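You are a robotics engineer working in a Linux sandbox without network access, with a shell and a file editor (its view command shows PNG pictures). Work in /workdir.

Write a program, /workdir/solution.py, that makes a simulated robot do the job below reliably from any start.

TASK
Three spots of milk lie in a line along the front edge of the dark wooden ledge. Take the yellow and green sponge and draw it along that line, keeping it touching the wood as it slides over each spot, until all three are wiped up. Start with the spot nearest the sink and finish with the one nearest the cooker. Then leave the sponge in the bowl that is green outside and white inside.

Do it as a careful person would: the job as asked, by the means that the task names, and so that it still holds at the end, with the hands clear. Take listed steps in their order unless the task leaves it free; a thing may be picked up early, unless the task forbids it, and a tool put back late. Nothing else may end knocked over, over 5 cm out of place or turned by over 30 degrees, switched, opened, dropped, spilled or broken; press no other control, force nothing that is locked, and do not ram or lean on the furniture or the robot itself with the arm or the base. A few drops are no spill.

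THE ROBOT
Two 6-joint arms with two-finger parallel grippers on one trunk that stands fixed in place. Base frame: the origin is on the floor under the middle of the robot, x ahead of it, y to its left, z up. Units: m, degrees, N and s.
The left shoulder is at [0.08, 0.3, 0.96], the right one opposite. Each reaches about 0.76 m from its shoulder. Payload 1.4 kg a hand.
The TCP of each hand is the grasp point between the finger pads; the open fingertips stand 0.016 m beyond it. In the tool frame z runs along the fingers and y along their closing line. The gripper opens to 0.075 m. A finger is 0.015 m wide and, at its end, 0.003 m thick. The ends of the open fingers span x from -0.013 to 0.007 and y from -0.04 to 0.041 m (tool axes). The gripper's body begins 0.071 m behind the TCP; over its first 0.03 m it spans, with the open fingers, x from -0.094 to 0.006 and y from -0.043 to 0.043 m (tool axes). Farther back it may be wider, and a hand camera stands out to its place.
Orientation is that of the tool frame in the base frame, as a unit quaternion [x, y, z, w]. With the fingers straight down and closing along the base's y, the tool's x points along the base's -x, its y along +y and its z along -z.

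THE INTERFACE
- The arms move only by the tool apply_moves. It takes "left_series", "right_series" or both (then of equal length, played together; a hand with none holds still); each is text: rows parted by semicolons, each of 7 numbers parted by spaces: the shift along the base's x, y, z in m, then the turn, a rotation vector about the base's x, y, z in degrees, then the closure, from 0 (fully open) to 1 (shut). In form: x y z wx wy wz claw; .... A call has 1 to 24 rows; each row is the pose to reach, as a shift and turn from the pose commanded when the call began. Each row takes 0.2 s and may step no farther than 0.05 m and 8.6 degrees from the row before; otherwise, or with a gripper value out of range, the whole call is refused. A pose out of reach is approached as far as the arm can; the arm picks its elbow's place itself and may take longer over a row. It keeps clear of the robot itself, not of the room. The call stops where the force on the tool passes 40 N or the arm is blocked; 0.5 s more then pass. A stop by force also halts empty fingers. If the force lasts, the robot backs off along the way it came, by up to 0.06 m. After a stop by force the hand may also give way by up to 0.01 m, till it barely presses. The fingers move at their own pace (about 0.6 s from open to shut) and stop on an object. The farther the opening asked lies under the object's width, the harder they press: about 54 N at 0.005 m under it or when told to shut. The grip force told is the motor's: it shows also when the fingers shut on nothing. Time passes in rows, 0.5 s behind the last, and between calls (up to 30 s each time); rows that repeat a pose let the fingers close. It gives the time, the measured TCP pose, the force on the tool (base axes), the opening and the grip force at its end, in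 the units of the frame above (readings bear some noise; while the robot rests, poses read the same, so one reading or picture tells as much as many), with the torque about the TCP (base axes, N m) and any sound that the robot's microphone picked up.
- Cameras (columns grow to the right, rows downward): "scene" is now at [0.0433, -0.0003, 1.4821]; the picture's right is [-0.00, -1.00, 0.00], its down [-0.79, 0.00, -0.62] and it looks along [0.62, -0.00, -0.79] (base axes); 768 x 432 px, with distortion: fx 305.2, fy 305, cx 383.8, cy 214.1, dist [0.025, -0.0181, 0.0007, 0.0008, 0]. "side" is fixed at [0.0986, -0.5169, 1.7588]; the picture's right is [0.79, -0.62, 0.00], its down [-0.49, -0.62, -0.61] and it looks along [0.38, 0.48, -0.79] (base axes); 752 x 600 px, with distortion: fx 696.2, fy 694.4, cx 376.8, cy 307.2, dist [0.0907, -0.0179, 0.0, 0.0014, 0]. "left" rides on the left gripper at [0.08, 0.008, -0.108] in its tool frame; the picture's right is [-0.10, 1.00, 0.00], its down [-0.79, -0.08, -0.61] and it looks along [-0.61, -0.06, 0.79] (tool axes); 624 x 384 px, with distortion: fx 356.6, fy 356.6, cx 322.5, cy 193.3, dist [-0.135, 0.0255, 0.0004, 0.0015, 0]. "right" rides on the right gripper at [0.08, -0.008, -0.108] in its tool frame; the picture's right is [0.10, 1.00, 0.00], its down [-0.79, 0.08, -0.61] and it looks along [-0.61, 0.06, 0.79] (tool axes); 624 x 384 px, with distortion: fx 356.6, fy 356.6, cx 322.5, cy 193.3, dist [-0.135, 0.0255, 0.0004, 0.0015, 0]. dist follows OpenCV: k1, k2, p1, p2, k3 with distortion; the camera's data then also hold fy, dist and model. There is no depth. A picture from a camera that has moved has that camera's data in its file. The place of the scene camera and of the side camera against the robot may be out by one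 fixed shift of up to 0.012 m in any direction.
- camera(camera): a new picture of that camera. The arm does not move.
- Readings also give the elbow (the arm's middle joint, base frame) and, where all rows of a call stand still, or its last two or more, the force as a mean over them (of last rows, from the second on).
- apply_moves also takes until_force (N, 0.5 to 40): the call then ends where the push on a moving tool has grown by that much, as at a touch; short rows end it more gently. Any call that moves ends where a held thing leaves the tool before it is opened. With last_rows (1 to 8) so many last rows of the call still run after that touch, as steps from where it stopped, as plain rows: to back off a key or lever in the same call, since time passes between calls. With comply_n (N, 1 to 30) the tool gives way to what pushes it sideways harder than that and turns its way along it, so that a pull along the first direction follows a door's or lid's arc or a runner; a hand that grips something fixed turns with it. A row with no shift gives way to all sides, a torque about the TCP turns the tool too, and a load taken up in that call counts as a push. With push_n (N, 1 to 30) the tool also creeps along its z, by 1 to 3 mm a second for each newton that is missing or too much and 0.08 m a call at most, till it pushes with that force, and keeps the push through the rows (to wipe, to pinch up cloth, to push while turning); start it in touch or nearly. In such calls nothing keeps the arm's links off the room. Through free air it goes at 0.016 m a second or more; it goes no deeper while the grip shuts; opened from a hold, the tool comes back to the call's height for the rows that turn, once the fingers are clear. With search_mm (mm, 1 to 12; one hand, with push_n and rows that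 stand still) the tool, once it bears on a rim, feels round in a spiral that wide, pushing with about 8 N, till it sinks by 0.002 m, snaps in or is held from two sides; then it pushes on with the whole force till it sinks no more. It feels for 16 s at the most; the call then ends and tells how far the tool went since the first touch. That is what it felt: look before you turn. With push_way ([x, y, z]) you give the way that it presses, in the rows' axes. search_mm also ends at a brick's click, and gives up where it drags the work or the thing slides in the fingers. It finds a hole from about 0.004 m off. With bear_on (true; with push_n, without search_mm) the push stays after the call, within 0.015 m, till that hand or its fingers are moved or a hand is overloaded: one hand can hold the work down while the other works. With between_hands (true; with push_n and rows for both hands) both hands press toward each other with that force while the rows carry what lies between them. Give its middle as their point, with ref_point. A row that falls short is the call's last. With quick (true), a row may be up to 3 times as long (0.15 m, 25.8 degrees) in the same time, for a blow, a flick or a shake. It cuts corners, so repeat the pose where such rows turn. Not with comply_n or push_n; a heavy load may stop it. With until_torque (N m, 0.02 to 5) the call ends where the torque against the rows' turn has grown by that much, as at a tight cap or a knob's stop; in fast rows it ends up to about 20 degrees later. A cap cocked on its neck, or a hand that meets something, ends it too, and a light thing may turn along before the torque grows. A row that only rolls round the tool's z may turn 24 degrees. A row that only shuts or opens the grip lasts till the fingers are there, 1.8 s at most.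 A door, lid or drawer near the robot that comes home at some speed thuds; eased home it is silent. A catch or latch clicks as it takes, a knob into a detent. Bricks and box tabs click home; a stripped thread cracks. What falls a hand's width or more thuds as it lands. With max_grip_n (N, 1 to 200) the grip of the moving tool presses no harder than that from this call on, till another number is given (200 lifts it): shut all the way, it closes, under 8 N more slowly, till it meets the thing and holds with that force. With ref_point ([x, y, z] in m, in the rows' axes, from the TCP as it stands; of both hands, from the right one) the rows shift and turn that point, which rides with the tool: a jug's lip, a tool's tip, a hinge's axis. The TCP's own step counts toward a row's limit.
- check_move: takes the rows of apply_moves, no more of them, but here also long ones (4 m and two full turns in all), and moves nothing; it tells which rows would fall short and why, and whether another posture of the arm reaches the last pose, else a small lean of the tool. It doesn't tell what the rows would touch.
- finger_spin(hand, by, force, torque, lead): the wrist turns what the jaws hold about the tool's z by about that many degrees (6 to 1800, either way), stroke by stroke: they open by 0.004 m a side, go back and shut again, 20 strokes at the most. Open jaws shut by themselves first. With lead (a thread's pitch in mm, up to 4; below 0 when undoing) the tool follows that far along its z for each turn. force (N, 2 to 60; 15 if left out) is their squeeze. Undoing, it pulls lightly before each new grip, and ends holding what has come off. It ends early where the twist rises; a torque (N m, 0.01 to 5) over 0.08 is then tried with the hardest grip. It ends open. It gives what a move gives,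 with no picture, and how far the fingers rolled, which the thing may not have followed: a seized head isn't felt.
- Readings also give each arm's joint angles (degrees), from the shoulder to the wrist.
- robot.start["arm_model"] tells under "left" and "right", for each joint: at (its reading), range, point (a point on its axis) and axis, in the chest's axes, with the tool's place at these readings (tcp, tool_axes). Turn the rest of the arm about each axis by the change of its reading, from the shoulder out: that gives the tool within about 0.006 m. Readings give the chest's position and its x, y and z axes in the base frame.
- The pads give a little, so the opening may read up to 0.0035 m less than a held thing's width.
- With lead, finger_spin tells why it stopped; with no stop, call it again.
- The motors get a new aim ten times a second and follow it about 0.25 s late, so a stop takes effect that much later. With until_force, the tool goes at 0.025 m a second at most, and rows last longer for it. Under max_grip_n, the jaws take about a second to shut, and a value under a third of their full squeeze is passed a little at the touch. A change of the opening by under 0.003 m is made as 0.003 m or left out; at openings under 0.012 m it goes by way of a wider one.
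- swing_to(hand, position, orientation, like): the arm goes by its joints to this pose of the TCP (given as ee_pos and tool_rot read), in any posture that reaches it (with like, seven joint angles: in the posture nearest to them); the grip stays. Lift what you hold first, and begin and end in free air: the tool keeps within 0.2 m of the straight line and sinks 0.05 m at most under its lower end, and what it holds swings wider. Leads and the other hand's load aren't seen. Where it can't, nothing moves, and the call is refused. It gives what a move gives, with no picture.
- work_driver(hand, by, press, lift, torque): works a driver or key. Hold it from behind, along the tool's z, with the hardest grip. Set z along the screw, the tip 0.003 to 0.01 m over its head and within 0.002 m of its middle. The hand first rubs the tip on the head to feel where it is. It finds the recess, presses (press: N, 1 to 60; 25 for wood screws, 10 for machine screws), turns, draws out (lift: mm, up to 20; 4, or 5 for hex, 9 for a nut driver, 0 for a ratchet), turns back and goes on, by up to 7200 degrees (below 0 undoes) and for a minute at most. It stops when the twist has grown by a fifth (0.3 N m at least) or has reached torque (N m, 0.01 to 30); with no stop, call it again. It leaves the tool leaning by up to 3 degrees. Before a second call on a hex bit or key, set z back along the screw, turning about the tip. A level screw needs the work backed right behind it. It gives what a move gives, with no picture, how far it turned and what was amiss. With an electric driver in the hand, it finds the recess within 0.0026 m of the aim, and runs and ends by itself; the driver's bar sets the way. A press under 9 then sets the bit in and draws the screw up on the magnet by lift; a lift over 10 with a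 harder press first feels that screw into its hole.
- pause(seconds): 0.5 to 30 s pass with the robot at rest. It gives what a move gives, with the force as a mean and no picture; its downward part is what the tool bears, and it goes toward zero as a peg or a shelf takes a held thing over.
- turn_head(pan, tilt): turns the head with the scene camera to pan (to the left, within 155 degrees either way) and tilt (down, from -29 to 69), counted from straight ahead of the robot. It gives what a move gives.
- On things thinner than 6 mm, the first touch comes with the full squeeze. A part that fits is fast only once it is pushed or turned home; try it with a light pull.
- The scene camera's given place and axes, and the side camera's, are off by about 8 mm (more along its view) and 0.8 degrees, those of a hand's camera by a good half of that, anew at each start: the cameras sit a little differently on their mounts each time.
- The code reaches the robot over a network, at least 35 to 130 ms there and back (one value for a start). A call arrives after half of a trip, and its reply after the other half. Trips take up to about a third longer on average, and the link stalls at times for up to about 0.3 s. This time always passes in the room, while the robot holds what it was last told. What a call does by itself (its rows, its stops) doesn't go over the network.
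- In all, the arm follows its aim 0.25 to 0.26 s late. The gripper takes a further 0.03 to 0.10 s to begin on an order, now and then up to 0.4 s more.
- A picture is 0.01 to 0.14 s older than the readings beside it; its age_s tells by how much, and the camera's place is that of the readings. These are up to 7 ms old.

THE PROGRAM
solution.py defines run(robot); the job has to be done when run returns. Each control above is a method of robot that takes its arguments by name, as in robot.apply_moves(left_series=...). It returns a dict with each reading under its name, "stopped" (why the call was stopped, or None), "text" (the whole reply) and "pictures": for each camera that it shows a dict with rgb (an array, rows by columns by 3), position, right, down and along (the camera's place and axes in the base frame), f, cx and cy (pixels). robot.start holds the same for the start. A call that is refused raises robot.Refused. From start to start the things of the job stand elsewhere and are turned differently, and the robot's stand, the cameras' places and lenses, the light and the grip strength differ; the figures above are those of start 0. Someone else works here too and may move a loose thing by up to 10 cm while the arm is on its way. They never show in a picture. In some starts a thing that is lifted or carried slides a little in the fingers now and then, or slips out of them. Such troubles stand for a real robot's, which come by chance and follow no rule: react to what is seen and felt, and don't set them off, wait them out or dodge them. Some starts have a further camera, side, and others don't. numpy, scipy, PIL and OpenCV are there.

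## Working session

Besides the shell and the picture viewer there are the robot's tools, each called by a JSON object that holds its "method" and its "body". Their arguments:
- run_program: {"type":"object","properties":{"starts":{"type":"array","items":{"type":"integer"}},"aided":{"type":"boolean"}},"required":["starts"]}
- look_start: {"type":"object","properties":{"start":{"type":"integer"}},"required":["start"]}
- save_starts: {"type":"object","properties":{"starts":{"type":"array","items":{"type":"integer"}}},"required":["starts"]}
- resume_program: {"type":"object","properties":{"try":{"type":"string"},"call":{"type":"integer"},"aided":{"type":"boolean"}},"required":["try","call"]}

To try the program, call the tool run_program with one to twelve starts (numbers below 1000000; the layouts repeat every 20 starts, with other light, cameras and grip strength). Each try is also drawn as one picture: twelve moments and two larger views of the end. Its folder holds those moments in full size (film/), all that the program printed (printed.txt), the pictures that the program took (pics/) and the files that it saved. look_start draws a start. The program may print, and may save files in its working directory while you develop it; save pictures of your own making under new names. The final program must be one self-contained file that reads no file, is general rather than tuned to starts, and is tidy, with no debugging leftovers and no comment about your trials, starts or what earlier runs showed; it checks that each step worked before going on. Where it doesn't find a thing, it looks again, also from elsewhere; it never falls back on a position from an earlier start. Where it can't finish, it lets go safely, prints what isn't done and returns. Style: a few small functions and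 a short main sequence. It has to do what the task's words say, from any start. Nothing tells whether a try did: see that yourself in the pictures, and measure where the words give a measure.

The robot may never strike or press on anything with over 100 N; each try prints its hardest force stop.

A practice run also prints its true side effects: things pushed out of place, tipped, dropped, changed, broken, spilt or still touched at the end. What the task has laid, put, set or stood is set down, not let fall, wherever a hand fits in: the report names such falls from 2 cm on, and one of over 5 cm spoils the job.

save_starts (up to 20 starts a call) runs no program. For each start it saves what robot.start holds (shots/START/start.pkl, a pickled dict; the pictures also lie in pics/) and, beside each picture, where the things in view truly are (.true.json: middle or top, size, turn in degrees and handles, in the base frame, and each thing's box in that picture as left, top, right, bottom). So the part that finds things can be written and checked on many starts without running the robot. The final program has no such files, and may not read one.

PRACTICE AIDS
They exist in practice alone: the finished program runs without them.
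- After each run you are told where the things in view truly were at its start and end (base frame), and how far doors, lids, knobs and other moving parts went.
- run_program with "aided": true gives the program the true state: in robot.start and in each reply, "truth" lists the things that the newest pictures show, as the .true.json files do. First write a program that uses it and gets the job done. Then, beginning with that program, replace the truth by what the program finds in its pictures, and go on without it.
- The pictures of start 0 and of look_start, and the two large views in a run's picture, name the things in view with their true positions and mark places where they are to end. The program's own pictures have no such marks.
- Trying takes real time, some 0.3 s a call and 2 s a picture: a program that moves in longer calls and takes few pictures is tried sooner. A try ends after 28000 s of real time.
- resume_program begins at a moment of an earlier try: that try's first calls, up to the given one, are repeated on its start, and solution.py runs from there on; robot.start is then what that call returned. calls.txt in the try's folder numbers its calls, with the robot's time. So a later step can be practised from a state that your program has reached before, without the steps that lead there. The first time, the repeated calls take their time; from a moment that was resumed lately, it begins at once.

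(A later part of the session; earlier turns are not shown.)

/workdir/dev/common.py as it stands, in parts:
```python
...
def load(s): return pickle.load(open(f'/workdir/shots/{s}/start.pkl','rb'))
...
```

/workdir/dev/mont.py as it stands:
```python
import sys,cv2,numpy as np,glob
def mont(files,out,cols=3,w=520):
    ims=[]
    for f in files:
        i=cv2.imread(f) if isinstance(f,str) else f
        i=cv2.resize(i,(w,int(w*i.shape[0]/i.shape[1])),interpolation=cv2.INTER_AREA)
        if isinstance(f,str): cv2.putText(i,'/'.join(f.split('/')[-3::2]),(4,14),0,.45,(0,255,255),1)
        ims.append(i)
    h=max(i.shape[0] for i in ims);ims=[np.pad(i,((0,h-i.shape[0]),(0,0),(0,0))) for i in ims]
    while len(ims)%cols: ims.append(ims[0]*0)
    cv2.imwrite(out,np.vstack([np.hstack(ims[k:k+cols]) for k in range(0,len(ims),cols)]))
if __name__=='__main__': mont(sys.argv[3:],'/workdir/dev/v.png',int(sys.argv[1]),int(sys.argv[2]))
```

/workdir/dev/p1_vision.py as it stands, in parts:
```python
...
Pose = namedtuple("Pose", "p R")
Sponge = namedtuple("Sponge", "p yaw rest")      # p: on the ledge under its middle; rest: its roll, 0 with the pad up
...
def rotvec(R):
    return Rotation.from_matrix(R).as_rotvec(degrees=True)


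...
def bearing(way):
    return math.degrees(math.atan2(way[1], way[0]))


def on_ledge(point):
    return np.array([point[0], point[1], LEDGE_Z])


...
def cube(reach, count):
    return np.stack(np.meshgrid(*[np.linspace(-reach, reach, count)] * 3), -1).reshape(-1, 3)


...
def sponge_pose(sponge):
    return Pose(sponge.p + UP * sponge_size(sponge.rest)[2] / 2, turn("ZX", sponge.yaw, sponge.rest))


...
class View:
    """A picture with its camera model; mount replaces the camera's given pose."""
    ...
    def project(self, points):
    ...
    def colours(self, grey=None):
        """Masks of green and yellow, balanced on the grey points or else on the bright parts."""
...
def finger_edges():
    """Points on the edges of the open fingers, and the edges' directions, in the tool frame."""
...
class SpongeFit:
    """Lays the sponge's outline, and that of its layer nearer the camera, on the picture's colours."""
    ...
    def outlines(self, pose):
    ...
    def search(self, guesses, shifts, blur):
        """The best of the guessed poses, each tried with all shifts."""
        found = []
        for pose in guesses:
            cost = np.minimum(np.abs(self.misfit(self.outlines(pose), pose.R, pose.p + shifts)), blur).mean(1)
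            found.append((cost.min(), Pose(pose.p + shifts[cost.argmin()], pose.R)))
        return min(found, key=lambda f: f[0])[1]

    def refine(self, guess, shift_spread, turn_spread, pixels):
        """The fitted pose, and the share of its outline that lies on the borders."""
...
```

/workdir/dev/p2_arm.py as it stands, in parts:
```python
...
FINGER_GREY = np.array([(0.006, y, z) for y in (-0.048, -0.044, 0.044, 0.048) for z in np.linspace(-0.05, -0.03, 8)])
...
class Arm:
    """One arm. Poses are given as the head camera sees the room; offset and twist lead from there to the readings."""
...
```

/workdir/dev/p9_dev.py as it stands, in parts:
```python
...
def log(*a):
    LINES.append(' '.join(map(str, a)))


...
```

```bash
cd /workdir; grep -E '^\[| pic ' runs/007_start4/log.txt | cut -c1-210 | head -90
```

```text
         #4 pic 0 scene sponge [0.631, -0.108, 0.926] yaw 74 top 0.942 bowl [0.619, -0.294, 0.944]
[   6.8] scene sponge=Sponge(p=array([ 0.6426, -0.1   ,  0.91  ]), yaw=73.55511698403068, rest=0) bowl=[ 0.632 -0.292  0.978] spots=[[0.54, 0.259], [0.541, 0.135], [0.539, 0.01]] milk=3
[   6.8] fetch left inf Held(ang=[-0. -0.  0.] p=[-0.004  0.     0.023] yaw=74 rest=0) 
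[        carry (inf, left, Held(ang=[-0. -0.  0.] p=[-0.004  0.     0.023] yaw=74 rest=0), None, None) 
[        slide (4.284, right, Held(ang=[90. 52.  0.] p=[-0.     -0.0024  0.0294] yaw=-106 rest=0), [ 0.51 -0.1   0.91], -40.000)
         #6 pic 1 right sponge [0.631, -0.108, 0.926] yaw 74 top 0.942 bowl [0.694, -0.317, 0.944]
[  12.0] sight offset [-1.7 -6.1  1.4] twist [-2.3  1.5 -0.3] share 0.729 right pose=[ 0.6128 -0.1034  0.9965] ang=[-16.2  51.5  -2.3] lag=[-0.9 -0.4  4.5] F=[-8.6, -5.3, -3.5] w=0.075 gf=0.0
         #9 pic 2 right sponge [0.631, -0.108, 0.926] yaw 74 top 0.942 bowl [0.694, -0.317, 0.944]
[  14.3] sight offset [-3.1 -7.7  2.7] twist [-2.4  0.8  0.1] share 0.700 right pose=[ 0.641  -0.0969  0.9692] ang=[-15.9  52.9  -0.1] lag=[-2.9  2.1  6. ] F=[-5.0, -1.5, -1.1] w=0.075 gf=0.0
         #11 pic 3 right sponge [0.631, -0.108, 0.926] yaw 74 top 0.942 bowl [0.694, -0.317, 0.944]
[  15.3] sight offset [-2.6 -7.7  3. ] twist [-2.3  0.6  0.5] share 0.721 right pose=[ 0.6388 -0.0973  0.969 ] ang=[-15.9  52.7   0.1] lag=[-1.  2.  1.] F=[-2.8, -0.2, -0.4] w=0.075 gf=0.2
         #12 pic 4 scene sponge [0.631, -0.108, 0.926] yaw 74 top 0.942 bowl [0.694, -0.317, 0.944]
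[  18.1] pressed right pose=[ 0.6451 -0.0966  0.9572] ang=[-16.2  54.4   1.3] lag=[ 4.7  2.7 17.8] F=[-0.3, 0.8, 3.8] w=0.055 gf=0.1
[  22.1] dragged right pose=[ 0.5232 -0.0982  0.9558] ang=[49.9 55.8 -2.7] lag=[14.7  3.6 16.4] F=[-1.3, 1.1, 0.4] w=0.055 gf=0.1
         #21 pic 5 scene sponge [0.521, -0.11, 0.926] yaw -39 top 0.942 bowl [0.694, -0.317, 0.944]
[  30.9] scene sponge=Sponge(p=array([ 0.5306, -0.1017,  0.91  ]), yaw=141.266418147431, rest=0) bowl=[ 0.709 -0.315  0.978] spots=[[0.54, 0.259], [0.541, 0.135], [0.539, 0.01]] milk=3
[  30.9] fetch left 1.175 Held(ang=[-0. 45.  0.] p=[-0.004   0.      0.0233] yaw=-39 rest=0) 
[        carry (1.059, right, Held(ang=[-0. 38.  0.] p=[-0.004   0.      0.0239] yaw=-39 rest=0), [ 0.51 -0.1   0.91], -40.000) 
[        slide (0.892, right, Held(ang=[90. 30.  0.] p=[-0.      0.0099  0.0314] yaw=-39 rest=0), [ 0.51 -0.1   0.91], -40.000)
         #23 pic 6 left sponge [0.521, -0.11, 0.926] yaw -39 top 0.942 bowl [0.694, -0.317, 0.944]
[  36.9] sight offset [ -1.1 -14.4  -2.2] twist [-0.2 -1.4  0.6] share 0.950 left pose=[ 0.4787 -0.0391  0.9966] ang=[-37.4  46.    0.4] lag=[-0.6  4.9  2.1] F=[-8.3, 8.6, -3.6] w=0.075 gf=0.2
         #28 pic 7 left sponge [0.521, -0.11, 0.926] yaw -39 top 0.942 bowl [0.694, -0.317, 0.944]
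[  41.5] sight offset [ -1.5 -15.   -1.7] twist [ 0.1 -1.1  0.4] share 0.836 left pose=[ 0.5006 -0.0767  0.9637] ang=[-39.2  44.6   0.1] lag=[0.7 2.1 1.9] F=[-3.3, 3.9, -2.3] w=0.075 gf=0.1
         #29 pic 8 scene sponge [0.521, -0.11, 0.926] yaw -39 top 0.942 bowl [0.694, -0.317, 0.944]
[  50.9] lane 0.080 10
         #41 pic 9 scene sponge [0.528, 0.339, 0.94] yaw -21 top 0.958 bowl [0.694, -0.317, 0.944]
[  57.5] align [-0.006 -0.002  0.   ] believed [0.5399 0.3521 0.9414]
[  65.4] depth 0.021 -20
[  68.0] stroke left pose=[0.5515 0.2727 0.9279] ang=[-18.7  48.2   2.8] lag=[15.2 12.3 16. ] F=[3.7, 2.9, 4.0] w=0.0409 gf=8.1
         #51 pic 10 scene sponge [0.55, 0.265, 0.926] yaw -21 top 0.943 bowl [0.694, -0.317, 0.944]
[  68.0] align [0.01  0.011 0.   ] believed [0.5556 0.2715 0.9223]
[  71.5] stroke left pose=[0.5459 0.1445 0.9297] ang=[-18.9  48.    1.3] lag=[ 8.6  8.1 15.8] F=[-4.6, 3.9, 1.0] w=0.0409 gf=8.0
         #53 pic 11 scene sponge [0.535, 0.126, 0.926] yaw -21 top 0.943 bowl [0.694, -0.317, 0.944]
[  71.5] align [-0.001 -0.005  0.   ] believed [0.55   0.1432 0.9241]
[  74.9] stroke left pose=[0.544  0.0186 0.931 ] ang=[-18.9  47.4   0.8] lag=[ 8.7  7.2 15.1] F=[-6.8, 6.9, 0.0] w=0.0409 gf=7.9
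         #55 pic 12 scene sponge [0.535, 0.005, 0.926] yaw -21 top 0.943 bowl [0.694, -0.317, 0.944]
[  74.9] align [-0.004 -0.01   0.   ] believed [0.548  0.0173 0.9254]
[  77.0] stroke left pose=[ 0.5425 -0.0559  0.9328] ang=[-19.1  46.9   0.4] lag=[ 7.5  7.1 14.9] F=[-8.5, 9.1, -0.3] w=0.0409 gf=7.5
         #57 pic 13 scene sponge [0.537, -0.06, 0.927] yaw -21 top 0.943 bowl [0.694, -0.317, 0.944]
[  77.0] align [-0.002 -0.005  0.   ] believed [ 0.5464 -0.0573  0.9271]
[  78.8] hand over 3.276 [ 0.51 -0.04  0.91] -20.000
         #68 pic 14 scene sponge [0.502, -0.04, 0.926] yaw -20 top 0.942 bowl [0.694, -0.317, 0.944]
[  92.9] scene sponge=Sponge(p=array([ 0.5103, -0.031 ,  0.91  ]), yaw=159.6512839912656, rest=0) bowl=[ 0.709 -0.315  0.978] spots=[[0.54, 0.259], [0.541, 0.135], [0.539, 0.01]] milk=0
[  92.9] fetch right 2.291 Held(ang=[-0. 38.  0.] p=[-0.004   0.      0.0239] yaw=-20 rest=0) 
[        carry (2.409, right, Held(ang=[-0. 34.  0.] p=[-0.004   0.      0.0242] yaw=-20 rest=0), [ 0.51 -0.04  0.91], -20.000) 
[        slide (2.442, right, Held(ang=[90. 38.  0.] p=[-0.      0.0075  0.0309] yaw=-20 rest=0), [ 0.51 -0.04  0.91], -20.000)
         #70 pic 15 right sponge [0.502, -0.04, 0.926] yaw -20 top 0.942 bowl [0.694, -0.317, 0.944]
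[  99.5] sight offset [ 1.9 -5.  -0.6] twist [-2.1  0.9  1.4] share 0.836 right pose=[ 0.4518 -0.0414  0.9988] ang=[-18.9  37.5   0.7] lag=[-0.4 -1.8  2.2] F=[-6.4, -6.7, -4.3] w=0.075 gf=0.0
         #73 pic 16 right sponge [0.502, -0.04, 0.926] yaw -20 top 0.942 bowl [0.694, -0.317, 0.944]
[ 102.0] sight offset [ 0.2 -6.5  0.1] twist [-2.6  0.8  1.6] share 0.964 right pose=[ 0.4822 -0.0192  0.9676] ang=[-19.8  38.    0.1] lag=[-3.9 -0.7  1.8] F=[-5.0, -5.1, -2.0] w=0.075 gf=0.1
         #74 pic 17 scene sponge [0.502, -0.04, 0.926] yaw -20 top 0.942 bowl [0.694, -0.317, 0.944]
[ 105.8] Setback: the fingers did not get the sponge
         #82 pic 18 scene sponge [0.511, -0.05, 0.942] yaw -16 top 0.975 bowl [0.694, -0.317, 0.944]
[ 113.5] scene sponge=Sponge(p=array([ 0.5196, -0.0405,  0.91  ]), yaw=-13.526705761703075, rest=90) bowl=[ 0.709 -0.315  0.978] spots=[[0.54, 0.259], [0.541, 0.135], [0.539, 0.01]] milk=0
[ 113.5] fetch right 2.291 Held(ang=[-0. 38.  0.] p=[-0.004   0.      0.0239] yaw=-14 rest=90) 
[        carry (2.410, right, Held(ang=[-0. 34.  0.] p=[-0.004   0.      0.0242] yaw=-14 rest=90), [ 0.51 -0.04  0.91], -10.000) 
[        slide (2.560, right, Held(ang=[90. 45.  0.] p=[-0.     -0.0001  0.0613] yaw=-14 rest=90), [ 0.51 -0.04  0.91], -20.000)
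         #84 pic 19 right sponge [0.511, -0.05, 0.942] yaw -16 top 0.975 bowl [0.694, -0.317, 0.944]
[ 120.3] sight offset [ 21.6 -13.1  -9.4] twist [-5.2 -2.1 -3.5] share 0.686 right pose=[ 0.4186 -0.0397  1.0335] ang=[-18.2  41.6  -1.1] lag=[-1.4 -1.9  0.1] F=[-6.4, -7.9, -5.7] w=0.075 gf=0.1
         #87 pic 20 right sponge [0.511, -0.05, 0.942] yaw -16 top 0.975 bowl [0.694, -0.317, 0.944]
[ 122.9] sight offset [ 13.2 -11.6   1. ] twist [-7.6  0.   1.6] share 0.671 right pose=[ 0.4756 -0.0278  0.9899] ang=[-8.5 37.  -2.2] lag=[-3.1  0.5  1.8] F=[-4.6, -3.5, -1.8] w=0.075 gf=0.1
         #92 pic 21 right sponge [0.511, -0.05, 0.942] yaw -16 top 0.975 bowl [0.694, -0.317, 0.944]
[ 127.1] sight offset [15.9 -7.2 -2.4] twist [-3.7  0.6  3.3] share 0.736 right pose=[ 0.4633 -0.0315  1.0046] ang=[-11.5  36.    3.8] lag=[-1.3  0.8 -4.7] F=[-0.9, -1.5, -1.6] w=0.075 gf=0.0
         #95 pic 22 right sponge [0.511, -0.05, 0.942] yaw -16 top 0.975 bowl [0.694, -0.317, 0.944]
[ 129.0] sight offset [0. 0. 0.] twist [0. 0. 0.] share 0.250 right pose=[ 0.4814 -0.0349  0.9978] ang=[-16.6  37.6   4.6] lag=[-2.   0.   3.9] F=[-2.4, -3.2, -1.7] w=0.075 gf=0.1
[ 129.0] Setback: the sponge does not lie where it was seen
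         #99 pic 23 scene sponge [0.511, -0.05, 0.942] yaw -16 top 0.975 bowl [0.694, -0.317, 0.944]
[ 135.8] scene sponge=Sponge(p=array([ 0.5199, -0.0407,  0.91  ]), yaw=-13.553645591537991, rest=90) bowl=[ 0.709 -0.315  0.978] spots=[[0.54, 0.259], [0.541, 0.135], [0.539, 0.01]] milk=0
[ 135.8] fetch right 2.291 Held(ang=[-0. 38.  0.] p=[-0.004   0.      0.0239] yaw=-14 rest=90) 
[        carry (2.466, right, Held(ang=[-0. 34.  0.] p=[-0.004   0.      0.0242] yaw=-14 rest=90), [ 0.51 -0.04  0.91], -10.000) 
[        slide (2.565, right, Held(ang=[90. 45.  0.] p=[-0.     -0.0001  0.0613] yaw=-14 rest=90), [ 0.51 -0.04  0.91], -20.000)
         #101 pic 24 right sponge [0.511, -0.05, 0.942] yaw -16 top 0.975 bowl [0.694, -0.317, 0.944]
[ 142.3] sight offset [0. 0. 0.] twist [0. 0. 0.] share 0.643 right pose=[ 0.4388 -0.0439  1.0242] ang=[-13.6  38.3   0.4] lag=[-2.9  0.6  0.3] F=[-3.7, -3.0, -1.2] w=0.075 gf=0.1
[ 142.3] Setback: the sponge does not lie where it was seen
         #105 pic 25 scene sponge [0.511, -0.05, 0.942] yaw -16 top 0.975 bowl [0.694, -0.317, 0.944]
[ 148.9] scene sponge=Sponge(p=array([ 0.5195, -0.0408,  0.91  ]), yaw=-13.681764078049811, rest=90) bowl=[ 0.709 -0.315  0.978] spots=[[0.54, 0.259], [0.541, 0.135], [0.539, 0.01]] milk=0
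[ 148.9] fetch right 2.291 Held(ang=[-0. 38.  0.] p=[-0.004   0.      0.0239] yaw=-14 rest=90) 
[        carry (2.462, right, Held(ang=[-0. 34.  0.] p=[-0.004   0.      0.0242] yaw=-14 rest=90), [ 0.51 -0.04  0.91], -10.000) 
[        slide (2.560, right, Held(ang=[90. 45.  0.] p=[-0.     -0.0001  0.0613] yaw=-14 rest=90), [ 0.51 -0.04  0.91], -20.000)
         #107 pic 26 right sponge [0.511, -0.05, 0.942] yaw -16 top 0.975 bowl [0.694, -0.317, 0.944]
[ 155.5] sight offset [0. 0. 0.] twist [0. 0. 0.] share 0.607 right pose=[ 0.4356 -0.0446  1.0239] ang=[-13.5  37.9   0.5] lag=[-5.8 -0.1 -0. ] F=[-6.4, -7.1, -4.1] w=0.075 gf=0.0
[ 155.5] Setback: the sponge does not lie where it was seen
         #111 pic 27 scene sponge [0.511, -0.05, 0.942] yaw -16 top 0.975 bowl [0.694, -0.317, 0.944]
[ 162.0] scene sponge=Sponge(p=array([ 0.5193, -0.0407,  0.91  ]), yaw=-13.789031316680466, rest=90) bowl=[ 0.709 -0.315  0.978] spots=[[0.54, 0.259], [0.541, 0.135], [0.539, 0.01]] milk=0
[ 162.0] fetch right 2.291 Held(ang=[-0. 38.  0.] p=[-0.004   0.      0.0239] yaw=-14 rest=90) 
[        carry (2.465, right, Held(ang=[-0. 34.  0.] p=[-0.004   0.      0.0242] yaw=-14 rest=90), [ 0.51 -0.04  0.91], -10.000) 
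[        slide (2.559, right, Held(ang=[90. 45.  0.] p=[-0.     -0.0001  0.0613] yaw=-14 rest=90), [ 0.51 -0.04  0.91], -20.000)
         #113 pic 28 right sponge [0.511, -0.05, 0.942] yaw -16 top 0.975 bowl [0.694, -0.317, 0.944]
[ 168.6] sight offset [0. 0. 0.] twist [0. 0. 0.] share 0.614 right pose=[ 0.4371 -0.0437  1.0246] ang=[-13.2  38.    0.4] lag=[-4.   0.7  0.7] F=[-6.0, -6.9, -4.7] w=0.075 gf=0.2
[ 168.6] Setback: the sponge does not lie where it was seen
```

```bash
cd /workdir; grep -nE '#(7[3-9]|8[01]) ' runs/007_start4/log.txt | cut -c1-330; for d in runs/007*; do echo $d; grep -E 'left the tool' $d/log.txt | cut -c1-150; done; cat dev/t8.py
```

```text
102:         #73 pic 16 right sponge [0.502, -0.04, 0.926] yaw -20 top 0.942 bowl [0.694, -0.317, 0.944]
104:         #74 pic 17 scene sponge [0.502, -0.04, 0.926] yaw -20 top 0.942 bowl [0.694, -0.317, 0.944]
105:         #75 r rows=4 t=103.8 p=[0.5021, -0.036, 0.9475] ang=[-21.9  38.6   3.1] F=[-1.9, -0.6, 2.7] w=0.075 gf=0.0  
106:         #76 r rows=2 t=104.8 p=[0.508, -0.0361, 0.9323] ang=[-22.1  38.5   3. ] F=[2.9, 3.6, 4.9] w=0.075 gf=0.0  
107:         #77 r rows=1 t=105.8 p=[0.5075, -0.0384, 0.9318] ang=[-21.6  38.5   2.5] F=[1.5, 3.0, 4.6] w=0.0411 gf=0.7  
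109:         #78 r rows=1 t=106.8 p=[0.5123, -0.0298, 0.9335] ang=[-21.3  39.5   4.8] F=[-3.7, -2.2, 0.7] w=0.075 gf=0.1  
110:         #79 r rows=7 t=108.8 p=[0.4618, -0.037, 0.9927] ang=[-21.   39.2   5. ] F=[6.8, 6.1, 3.1] w=0.075 gf=0.0  
111:         #80 r rows=15 t=112.4 p=[0.2685, -0.4044, 1.0172] ang=[-11.6  20.3   2.9] F=[-2.3, 4.0, -3.9] w=0.075 gf=0.0  
runs/007_start11
runs/007_start12
runs/007_start13
         #29 l rows=1 t=41.1 p=[0.5046, -0.0792, 0.9536] ang=[-61.3  39.    1.3] F=[0.9, -0.2, -0.6] w=0.0409 gf=7.1 stopped in row 1 (left hand): the
         #46 l rows=9 t=62.1 p=[0.4989, 0.3177, 0.9338] ang=[ 2.7 43.3  2.2] F=[-0.9, 0.5, 0.3] w=0.0412 gf=7.5 stopped in row 9 (left hand): the held
         #76 r rows=1 t=103.3 p=[0.4477, 0.0023, 0.9487] ang=[-19.6  36.7   0.8] F=[-0.7, 0.7, 0.3] w=0.0407 gf=7.5 stopped in row 1 (right hand): the
runs/007_start14
runs/007_start15
runs/007_start16
         #18 r rows=1 t=21.7 p=[0.4894, -0.1274, 0.9364] ang=[19.7 34.  -0. ] F=[-1.1, 0.9, 2.0] w=0.041 gf=8.3 stopped in row 1 (right hand): the hel
         #70 l rows=1 t=122.3 p=[0.518, -0.1006, 0.927] ang=[-36.7  37.6  -3.3] F=[1.6, -1.8, 1.9] w=0.0399 gf=8.6 stopped in row 1 (left hand): the h
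runs/007_start17
runs/007_start18
runs/007_start19
         #28 l rows=1 t=39.2 p=[0.4964, -0.0782, 0.9351] ang=[-55.3  38.   -1.5] F=[-0.2, 0.8, 0.8] w=0.041 gf=8.2 stopped in row 1 (left hand): the h
         #48 l rows=9 t=61.4 p=[0.4906, 0.3792, 0.9309] ang=[ 5.9 39.   2.8] F=[-1.2, 0.1, 0.6] w=0.041 gf=8.1 stopped in row 4 (left hand): the held 
         #79 r rows=1 t=103.8 p=[0.4452, 0.0177, 0.9384] ang=[-13.4  30.3   3.8] F=[0.2, 0.8, 0.6] w=0.0403 gf=8.5 stopped in row 1 (right hand): the 
runs/007_start2
         #59 r rows=1 t=77.3 p=[0.4458, 0.0655, 0.9345] ang=[25.8 29.3  0.3] F=[-0.5, 0.1, 1.9] w=0.0407 gf=8.6 stopped in row 1 (right hand): the hel
runs/007_start4
         #32 l rows=1 t=46.1 p=[0.5276, -0.1161, 0.9335] ang=[-39.2  45.1  -0.9] F=[0.0, -0.7, 1.5] w=0.0409 gf=8.2 stopped in row 1 (left hand): the 
# offline check of the hand-camera fit: t8.py RUNDIR...
import sys,types,pickle,re,glob
exec(open('p1_vision.py').read()+open('p2_arm.py').read()+open('p3_plan.py').read())
from mont import mont
from common import load
from multiprocessing import Pool
def one(run):
    s=int(re.search(r'start(\d+)',run).group(1));out=[]
    L=pickle.load(open(f'{run}/log.pkl','rb'))
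    start=load(s) if not isinstance(L[0],dict) else L.pop(0)
    robot=types.SimpleNamespace(start=start);A={k:Arm(robot,k) for k in ('left','right')}
    nominal={}
    for k,a in A.items():
        g=View(start['pictures'][k]).pose;h=a.reading;nominal[k]=Pose(h.R.T@(g.p-h.p),h.R.T@g.R)
    for i,(n,cam,r) in enumerate(L):
        if cam not in A: continue
        t=[t for t in r.get('truth') or [] if t['name']=='sponge']
        if not t: continue
        t=t[0];c=np.array(t['corners'])[:,:2];e=sorted([c[1]-c[0],c[2]-c[1]],key=lambda v:-np.linalg.norm(v))[0]
        if abs(t['top_z']-.942)>.0005: continue
        p=r['pictures'][cam];g=View(p).pose;R=g.R@nominal[cam].R.T;hand=Pose(g.p-R@nominal[cam].p,R)
        lying=sponge_pose(Sponge(on_ledge(t['centre']),bearing(e),0))
        v=View(p,A[cam].mount);fit=SpongeFit(v,FINGER_GREY)
        guess=Pose(hand.R.T@(lying.p-hand.p),hand.R.T@lying.R)
        seen,share=fit.refine(fit.search([guess],cube(.035,15),15),[0.02]*3,[4]*3,1.5)
        R=lying.R@seen.R.T;off=hand.p-lying.p+R@seen.p;tw=rotvec(R@hand.R.T)
        im=p['rgb'][...,::-1].copy();cs,_=cv2.findContours(fit.mask,cv2.RETR_LIST,cv2.CHAIN_APPROX_NONE);cv2.drawContours(im,cs,-1,(255,128,0),1)
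        for o,_ in fit.outlines(seen):
            for u in v.project(o@seen.R.T+seen.p): cv2.circle(im,tuple(np.round(u).astype(int)),1,(0,0,255),-1)
        im=im[:260,110:530].copy();cv2.putText(im,f'{s}/{i} {share:.2f}',(4,16),0,.5,(0,255,255),1)
        out.append((share,f'{s:3d} {i:2d} {cam[0]} share {share:.2f} off {(off*1000).round(1)} twist {tw.round(1)} ang {tool_angles(hand.R).round()}',im))
    return out
if __name__=='__main__':
    np.set_printoptions(suppress=True)
    quiet='-q' in sys.argv
    res=[x for o in Pool(4).map(one,[a for a in sys.argv[1:] if a!='-q']) for x in o]
    if not quiet: print('\n'.join(x[1] for x in res))
    res.sort(key=lambda x:x[0]);print(len(res),np.percentile([x[0] for x in res],[0,5,25,50]).round(2))
    if quiet: print('\n'.join(x[1] for x in res[:9]))
    mont([x[2] for x in res[:9]],'v.png',3,420)
```

```bash
cd /workdir/dev; cat > t12.py <<'EOF'
# show hand pictures of a run with masks and fit from truth: t12.py RUN:idx,idx ...
import sys,types,pickle,re
exec(open('p1_vision.py').read()+open('p2_arm.py').read()+open('p3_plan.py').read())
from mont import mont
np.set_printoptions(suppress=True,precision=4)
ims=[]
for arg in sys.argv[1:]:
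    run,idx=arg.split(':')
    L=pickle.load(open(f'../runs/{run}/log.pkl','rb'));start=L.pop(0)
    robot=types.SimpleNamespace(start=start);A={k:Arm(robot,k) for k in ('left','right')}
    nominal={}
    for k,a in A.items():
        g=View(start['pictures'][k]).pose;h=a.reading;nominal[k]=Pose(h.R.T@(g.p-h.p),h.R.T@g.R)
    for i in map(int,idx.split(',')):
        n,cam,r=L[i];p=r['pictures'][cam];v=View(p,A[cam].mount);fit=SpongeFit(v,FINGER_GREY)
        im=p['rgb'][...,::-1].copy();raw=im.copy()
        gm,ym=v.colours(FINGER_GREY)
        for m,c in ((gm,(255,128,0)),(ym,(255,0,255))):
            cs,_=cv2.findContours(m,cv2.RETR_LIST,cv2.CHAIN_APPROX_NONE);cv2.drawContours(im,cs,-1,c,1)
        pts,_=finger_edges()
        for u in v.project(pts): cv2.circle(im,tuple(np.round(u).astype(int)),0,(0,255,255),-1)
        t=[t for t in r.get('truth') or [] if t['name']=='sponge']
        if t:
            t=t[0];c=np.array(t['corners'])[:,:2];e=sorted([c[1]-c[0],c[2]-c[1]],key=lambda v:-np.linalg.norm(v))[0]
            g=View(p).pose;R=g.R@nominal[cam].R.T;hand=Pose(g.p-R@nominal[cam].p,R)
            best=None
            for rest in ((0,) if t['top_z']<.96 else (90,-90)):
                lying=sponge_pose(Sponge(on_ledge(t['centre']),bearing(e),rest))
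                guess=Pose(hand.R.T@(lying.p-hand.p),hand.R.T@lying.R)
                seen,share=fit.refine(fit.search([guess],cube(.035,15),15),[0.02]*3,[4]*3,1.5)
                if best is None or share>best[0]: best=share,seen,lying
            share,seen,lying=best
            R=lying.R@seen.R.T;off=hand.p-lying.p+R@seen.p;tw=rotvec(R@hand.R.T)
            for o,_ in fit.outlines(seen):
                for u in v.project(o@seen.R.T+seen.p): cv2.circle(im,tuple(np.round(u).astype(int)),1,(0,0,255),-1)
            print(run,i,f'share {share:.2f} off {(off*1000).round(1)} twist {tw.round(1)} seen in tool {(seen.p*1000).round(1)}')
        ims+=[raw[:300,60:580],im[:300,60:580]]
mont(ims,'v.png',2,624)
EOF
python t12.py 007_start4:16,19,21
```

```text
007_start4 16 share 0.96 off [ 8.2  2.9 -0.1] twist [-2.6  0.8  1.7] seen in tool [ 0.7 -1.6 50.4]
007_start4 19 share 0.51 off [15.5 -5.  -6.2] twist [-6.6  1.9 -3.7] seen in tool [-12.2  29.6 118.9]
007_start4 21 share 0.74 off [23.7  0.3 -2.2] twist [-3.8  0.4  1.3] seen in tool [-9.7 -1.7 83. ]
```

View /workdir/dev/v.png

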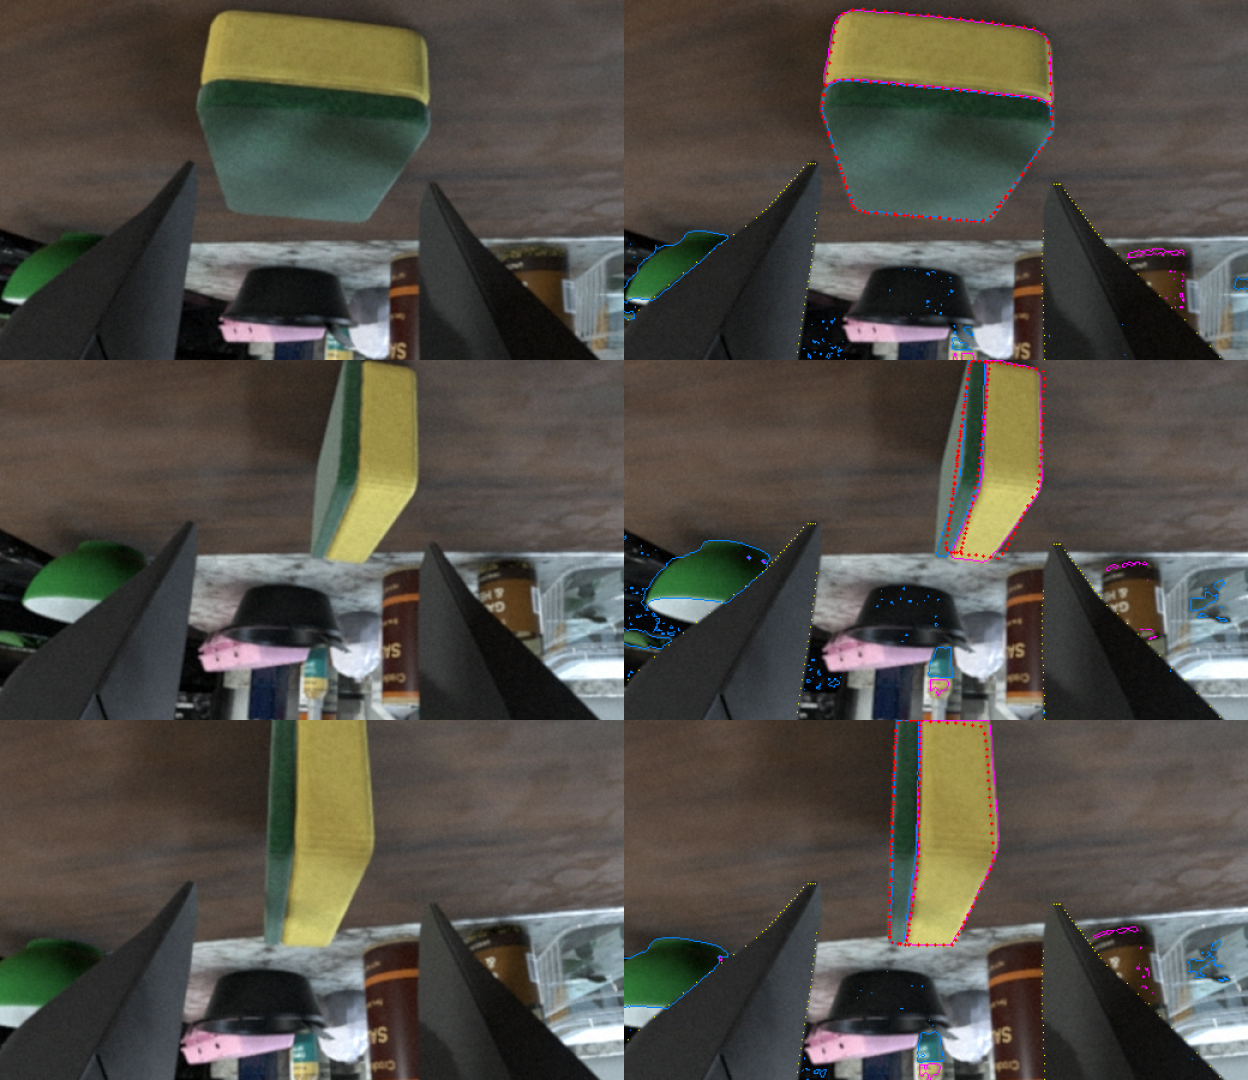

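```bash
cd /workdir; grep -E '^\[ *[0-9]| pic ' runs/007_start16/log.txt | cut -c1-190 | head -48; grep -B8 -A3 'Setback' runs/007_start15/log.txt | cut -c1-200
```

```text
         #4 pic 0 scene sponge [0.486, -0.133, 0.926] yaw 19 top 0.942 bowl [0.665, -0.276, 0.944]
[   6.8] scene sponge=Sponge(p=array([ 0.4839, -0.1372,  0.91  ]), yaw=18.352037498347695, rest=0) bowl=[ 0.666 -0.283  0.978] spots=[[0.532, 0.24], [0.532, 0.118], [0.529, -0.004]] milk=3
[   6.8] fetch left inf Held(ang=[-0. -0.  0.] p=[-0.004  0.     0.023] yaw=18 rest=0) 
         #6 pic 1 right sponge [0.486, -0.133, 0.926] yaw 19 top 0.942 bowl [0.665, -0.276, 0.944]
[  10.9] sight offset [9.8 8.7 0.8] twist [-0.1 -0.4 -1.7] share 1.000 right pose=[ 0.4178 -0.1664  0.9918] ang=[16.7 34.2  0. ] lag=[-2.7 -1.2 -0.6] F=[-6.2, -3.8, -4.0] w=0.075 gf=0.0
         #9 pic 2 right sponge [0.486, -0.133, 0.926] yaw 19 top 0.942 bowl [0.665, -0.276, 0.944]
[  13.7] sight offset [ 7.9 10.5  0.4] twist [-0.  -0.  -1.7] share 0.986 right pose=[ 0.4606 -0.148   0.9692] ang=[18.2 33.6 -0. ] lag=[-1.6 -3.6  0.6] F=[-4.9, -1.4, -1.8] w=0.075 gf=0.1
         #11 pic 3 right sponge [0.486, -0.133, 0.926] yaw 19 top 0.942 bowl [0.665, -0.276, 0.944]
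[  15.0] sight offset [ 7.8 10.5  0.7] twist [-0.1 -0.  -1.7] share 0.986 right pose=[ 0.4599 -0.1474  0.9686] ang=[18.2 33.5 -0. ] lag=[ 1.5 -1.8  0.8] F=[4.0, 0.8, 1.9] w=0.075 gf=0.1
         #14 pic 4 right sponge [0.486, -0.133, 0.926] yaw 19 top 0.942 bowl [0.665, -0.276, 0.944]
[  17.3] sight offset [ 7.9 10.3  1. ] twist [-0.  -0.  -1.6] share 1.000 right pose=[ 0.4589 -0.1457  0.9655] ang=[18.3 33.5 -0.1] lag=[ 1.4 -0.6 -4.6] F=[1.0, 0.2, -0.9] w=0.075 gf=0.0
         #15 pic 5 scene sponge [0.486, -0.133, 0.926] yaw 19 top 0.942 bowl [0.665, -0.276, 0.944]
         #31 pic 6 scene sponge [0.506, -0.11, 0.926] yaw -40 top 0.942 bowl [0.665, -0.276, 0.944]
[  39.4] scene sponge=Sponge(p=array([ 0.5053, -0.1139,  0.91  ]), yaw=141.37470286962173, rest=0) bowl=[ 0.665 -0.283  0.978] spots=[[0.532, 0.24], [0.532, 0.118], [0.529, -0.004]] milk=3
[  39.4] fetch left 0.972 Held(ang=[-0. 42.  0.] p=[-0.004   0.      0.0236] yaw=-39 rest=0) 
         #33 pic 7 left sponge [0.506, -0.11, 0.926] yaw -40 top 0.942 bowl [0.665, -0.276, 0.944]
[  45.4] sight offset [0. 0. 0.] twist [0. 0. 0.] share 0.557 left pose=[ 0.4538 -0.0699  0.9936] ang=[-37.5  41.7   0.1] lag=[-2.6  1.9  1. ] F=[-4.9, 6.4, -3.4] w=0.075 gf=0.1
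[  45.4] Setback: the sponge does not lie where it was seen
         #37 pic 8 scene sponge [0.506, -0.11, 0.926] yaw -40 top 0.942 bowl [0.665, -0.276, 0.944]
[  53.2] scene sponge=Sponge(p=array([ 0.5053, -0.1138,  0.91  ]), yaw=141.3913034996887, rest=0) bowl=[ 0.665 -0.283  0.978] spots=[[0.532, 0.24], [0.532, 0.118], [0.529, -0.004]] milk=3
[  53.2] fetch left 0.969 Held(ang=[-0. 42.  0.] p=[-0.004   0.      0.0236] yaw=-39 rest=0) 
         #39 pic 9 left sponge [0.506, -0.11, 0.926] yaw -40 top 0.942 bowl [0.665, -0.276, 0.944]
[  59.5] sight offset [0. 0. 0.] twist [0. 0. 0.] share 0.579 left pose=[ 0.4542 -0.0691  0.9949] ang=[-37.6  41.9   0. ] lag=[-2.1  2.6  2.3] F=[3.1, -3.4, 2.6] w=0.075 gf=0.1
[  59.5] Setback: the sponge does not lie where it was seen
         #43 pic 10 scene sponge [0.506, -0.11, 0.926] yaw -40 top 0.942 bowl [0.665, -0.276, 0.944]
[  67.4] scene sponge=Sponge(p=array([ 0.5052, -0.1138,  0.91  ]), yaw=141.41606235006182, rest=0) bowl=[ 0.666 -0.283  0.978] spots=[[0.532, 0.24], [0.532, 0.118], [0.529, -0.004]] milk=3
[  67.4] fetch left 0.967 Held(ang=[-0. 42.  0.] p=[-0.004   0.      0.0236] yaw=-39 rest=0) 
         #45 pic 11 left sponge [0.506, -0.11, 0.926] yaw -40 top 0.942 bowl [0.665, -0.276, 0.944]
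[  73.4] sight offset [0. 0. 0.] twist [0. 0. 0.] share 0.579 left pose=[ 0.453  -0.0685  0.9924] ang=[-37.6  41.6   0. ] lag=[-3.3  3.2 -0.2] F=[-6.6, 7.6, -3.5] w=0.075 gf=0.1
[  73.4] Setback: the sponge does not lie where it was seen
         #49 pic 12 scene sponge [0.506, -0.11, 0.926] yaw -40 top 0.942 bowl [0.665, -0.276, 0.944]
[  81.2] scene sponge=Sponge(p=array([ 0.5052, -0.1138,  0.91  ]), yaw=141.31396522202706, rest=0) bowl=[ 0.666 -0.283  0.978] spots=[[0.532, 0.24], [0.532, 0.118], [0.529, -0.004]] milk=3
[  81.2] fetch left 0.966 Held(ang=[-0. 42.  0.] p=[-0.004   0.      0.0236] yaw=-39 rest=0) 
         #51 pic 13 left sponge [0.506, -0.11, 0.926] yaw -40 top 0.942 bowl [0.665, -0.276, 0.944]
[  87.4] sight offset [0. 0. 0.] twist [0. 0. 0.] share 0.579 left pose=[ 0.4559 -0.0687  0.9943] ang=[-37.7  41.6   0.1] lag=[-0.4  2.9  1.7] F=[-6.5, 6.4, -3.8] w=0.075 gf=0.1
[  87.4] Setback: the sponge does not lie where it was seen
         #55 pic 14 scene sponge [0.506, -0.11, 0.926] yaw -40 top 0.942 bowl [0.665, -0.276, 0.944]
[  95.1] scene sponge=Sponge(p=array([ 0.5052, -0.1139,  0.91  ]), yaw=141.4700233330493, rest=0) bowl=[ 0.665 -0.283  0.978] spots=[[0.532, 0.24], [0.532, 0.118], [0.529, -0.004]] milk=3
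[  95.1] fetch left 0.970 Held(ang=[-0. 42.  0.] p=[-0.004   0.      0.0236] yaw=-39 rest=0) 
         #57 pic 15 left sponge [0.506, -0.11, 0.926] yaw -40 top 0.942 bowl [0.665, -0.276, 0.944]
[ 101.4] sight offset [0. 0. 0.] twist [0. 0. 0.] share 0.607 left pose=[ 0.4536 -0.0694  0.993 ] ang=[-37.4  41.5   0.1] lag=[-2.7  2.4  0.4] F=[-6.9, 6.9, -3.2] w=0.075 gf=0.0
[ 101.4] Setback: the sponge does not lie where it was seen
         #61 pic 16 scene sponge [0.506, -0.11, 0.926] yaw -40 top 0.942 bowl [0.665, -0.276, 0.944]
[ 109.2] scene sponge=Sponge(p=array([ 0.5053, -0.1139,  0.91  ]), yaw=141.37410838458018, rest=0) bowl=[ 0.665 -0.283  0.978] spots=[[0.532, 0.24], [0.532, 0.118], [0.529, -0.004]] milk=3
[ 109.2] fetch left 0.970 Held(ang=[-0. 42.  0.] p=[-0.004   0.      0.0236] yaw=-39 rest=0) 
         #63 pic 17 left sponge [0.506, -0.11, 0.926] yaw -40 top 0.942 bowl [0.665, -0.276, 0.944]
[ 115.1] sight offset [ 13.8  12.4 -11.4] twist [-0.7 -6.5 -1.4] share 0.864 left pose=[ 0.4408 -0.0801  1.005 ] ang=[-38.9  47.2   3.9] lag=[-1.8  4.   1. ] F=[-6.1, 5.7, -4.2] w=0.075 gf=0
         #66 pic 18 left sponge [0.506, -0.11, 0.926] yaw -40 top 0.942 bowl [0.665, -0.276, 0.944]
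         #4 pic 0 scene sponge [0.517, 0.015, 0.926] yaw 26 top 0.942 bowl [0.59, -0.181, 0.944]
[   6.5] scene sponge=Sponge(p=array([0.5163, 0.0226, 0.91  ]), yaw=25.84267935193944, rest=0) bowl=[ 0.593 -0.177  0.978] spots=[[0.482, 0.41], [0.484, 0.287], [0.481, 0.161]] milk=3
[   6.5] fetch left 0.792 Held(ang=[-0. 38. -5.] p=[-0.004   0.      0.0258] yaw=26 rest=0) 
[        carry (0.188, right, Held(ang=[-0. 34.  0.] p=[-0.004   0.      0.0242] yaw=26 rest=0), [0.5023 0.02   0.91  ], 0.000) 
[        slide (0.213, left, Held(ang=[-90.  38.   0.] p=[-0.     -0.0075  0.0309] yaw=26 rest=0), [0.5023 0.04   0.91  ], 10.000)
         #5 l rows=17 t=12.3 p=[0.461, 0.0313, 0.997] ang=[25.7 37.7 -5.1] F=[-6.4, 8.7, -3.9] w=0.075 gf=0.2  
         #6 pic 1 left sponge [0.517, 0.015, 0.926] yaw 26 top 0.942 bowl [0.59, -0.181, 0.944]
[  12.3] sight offset [ 20.6  10.3 -16.8] twist [-4.  -6.2 -0. ] share 1.000 left pose=[0.4404 0.021  1.0138] ang=[ 25.1  41.6 -11.3] lag=[-1.5  2.6  2.2] F=[-6.4, 8.7, -3.9] w=0.075 gf=0.2
[  12.3] Setback: the sponge is out of reach for this grip
         #7 l rows=7 t=14.5 p=[0.4072, 0.043, 1.0547] ang=[25.3 37.  -4.2] F=[5.0, -3.5, 1.9] w=0.075 gf=0.2  
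         #8 l rows=16 t=18.3 p=[0.2674, 0.4876, 1.0014] ang=[29.9 15.9  6.6] F=[-2.5, -2.8, -2.9] w=0.075 gf=0.0  
         #10 pic 2 scene sponge [0.517, 0.015, 0.926] yaw 26 top 0.942 bowl [0.59, -0.181, 0.944]
```

```bash
cd /workdir/dev; python t12.py 007_start16:7,17,18
```

```text
007_start16 7 share 0.56 off [ 10.   14.5 -13.3] twist [ 4.8 -2.8  0.3] seen in tool [  4.5  10.2 104.6]
007_start16 17 share 0.60 off [  8.   15.9 -11.1] twist [ 4.7 -3.3  1. ] seen in tool [  5.2   6.8 101.7]
007_start16 18 share 0.55 off [24.7  8.8 43.6] twist [ 4.8 -0.1  1.7] seen in tool [-44.6   6.3  13.8]
```

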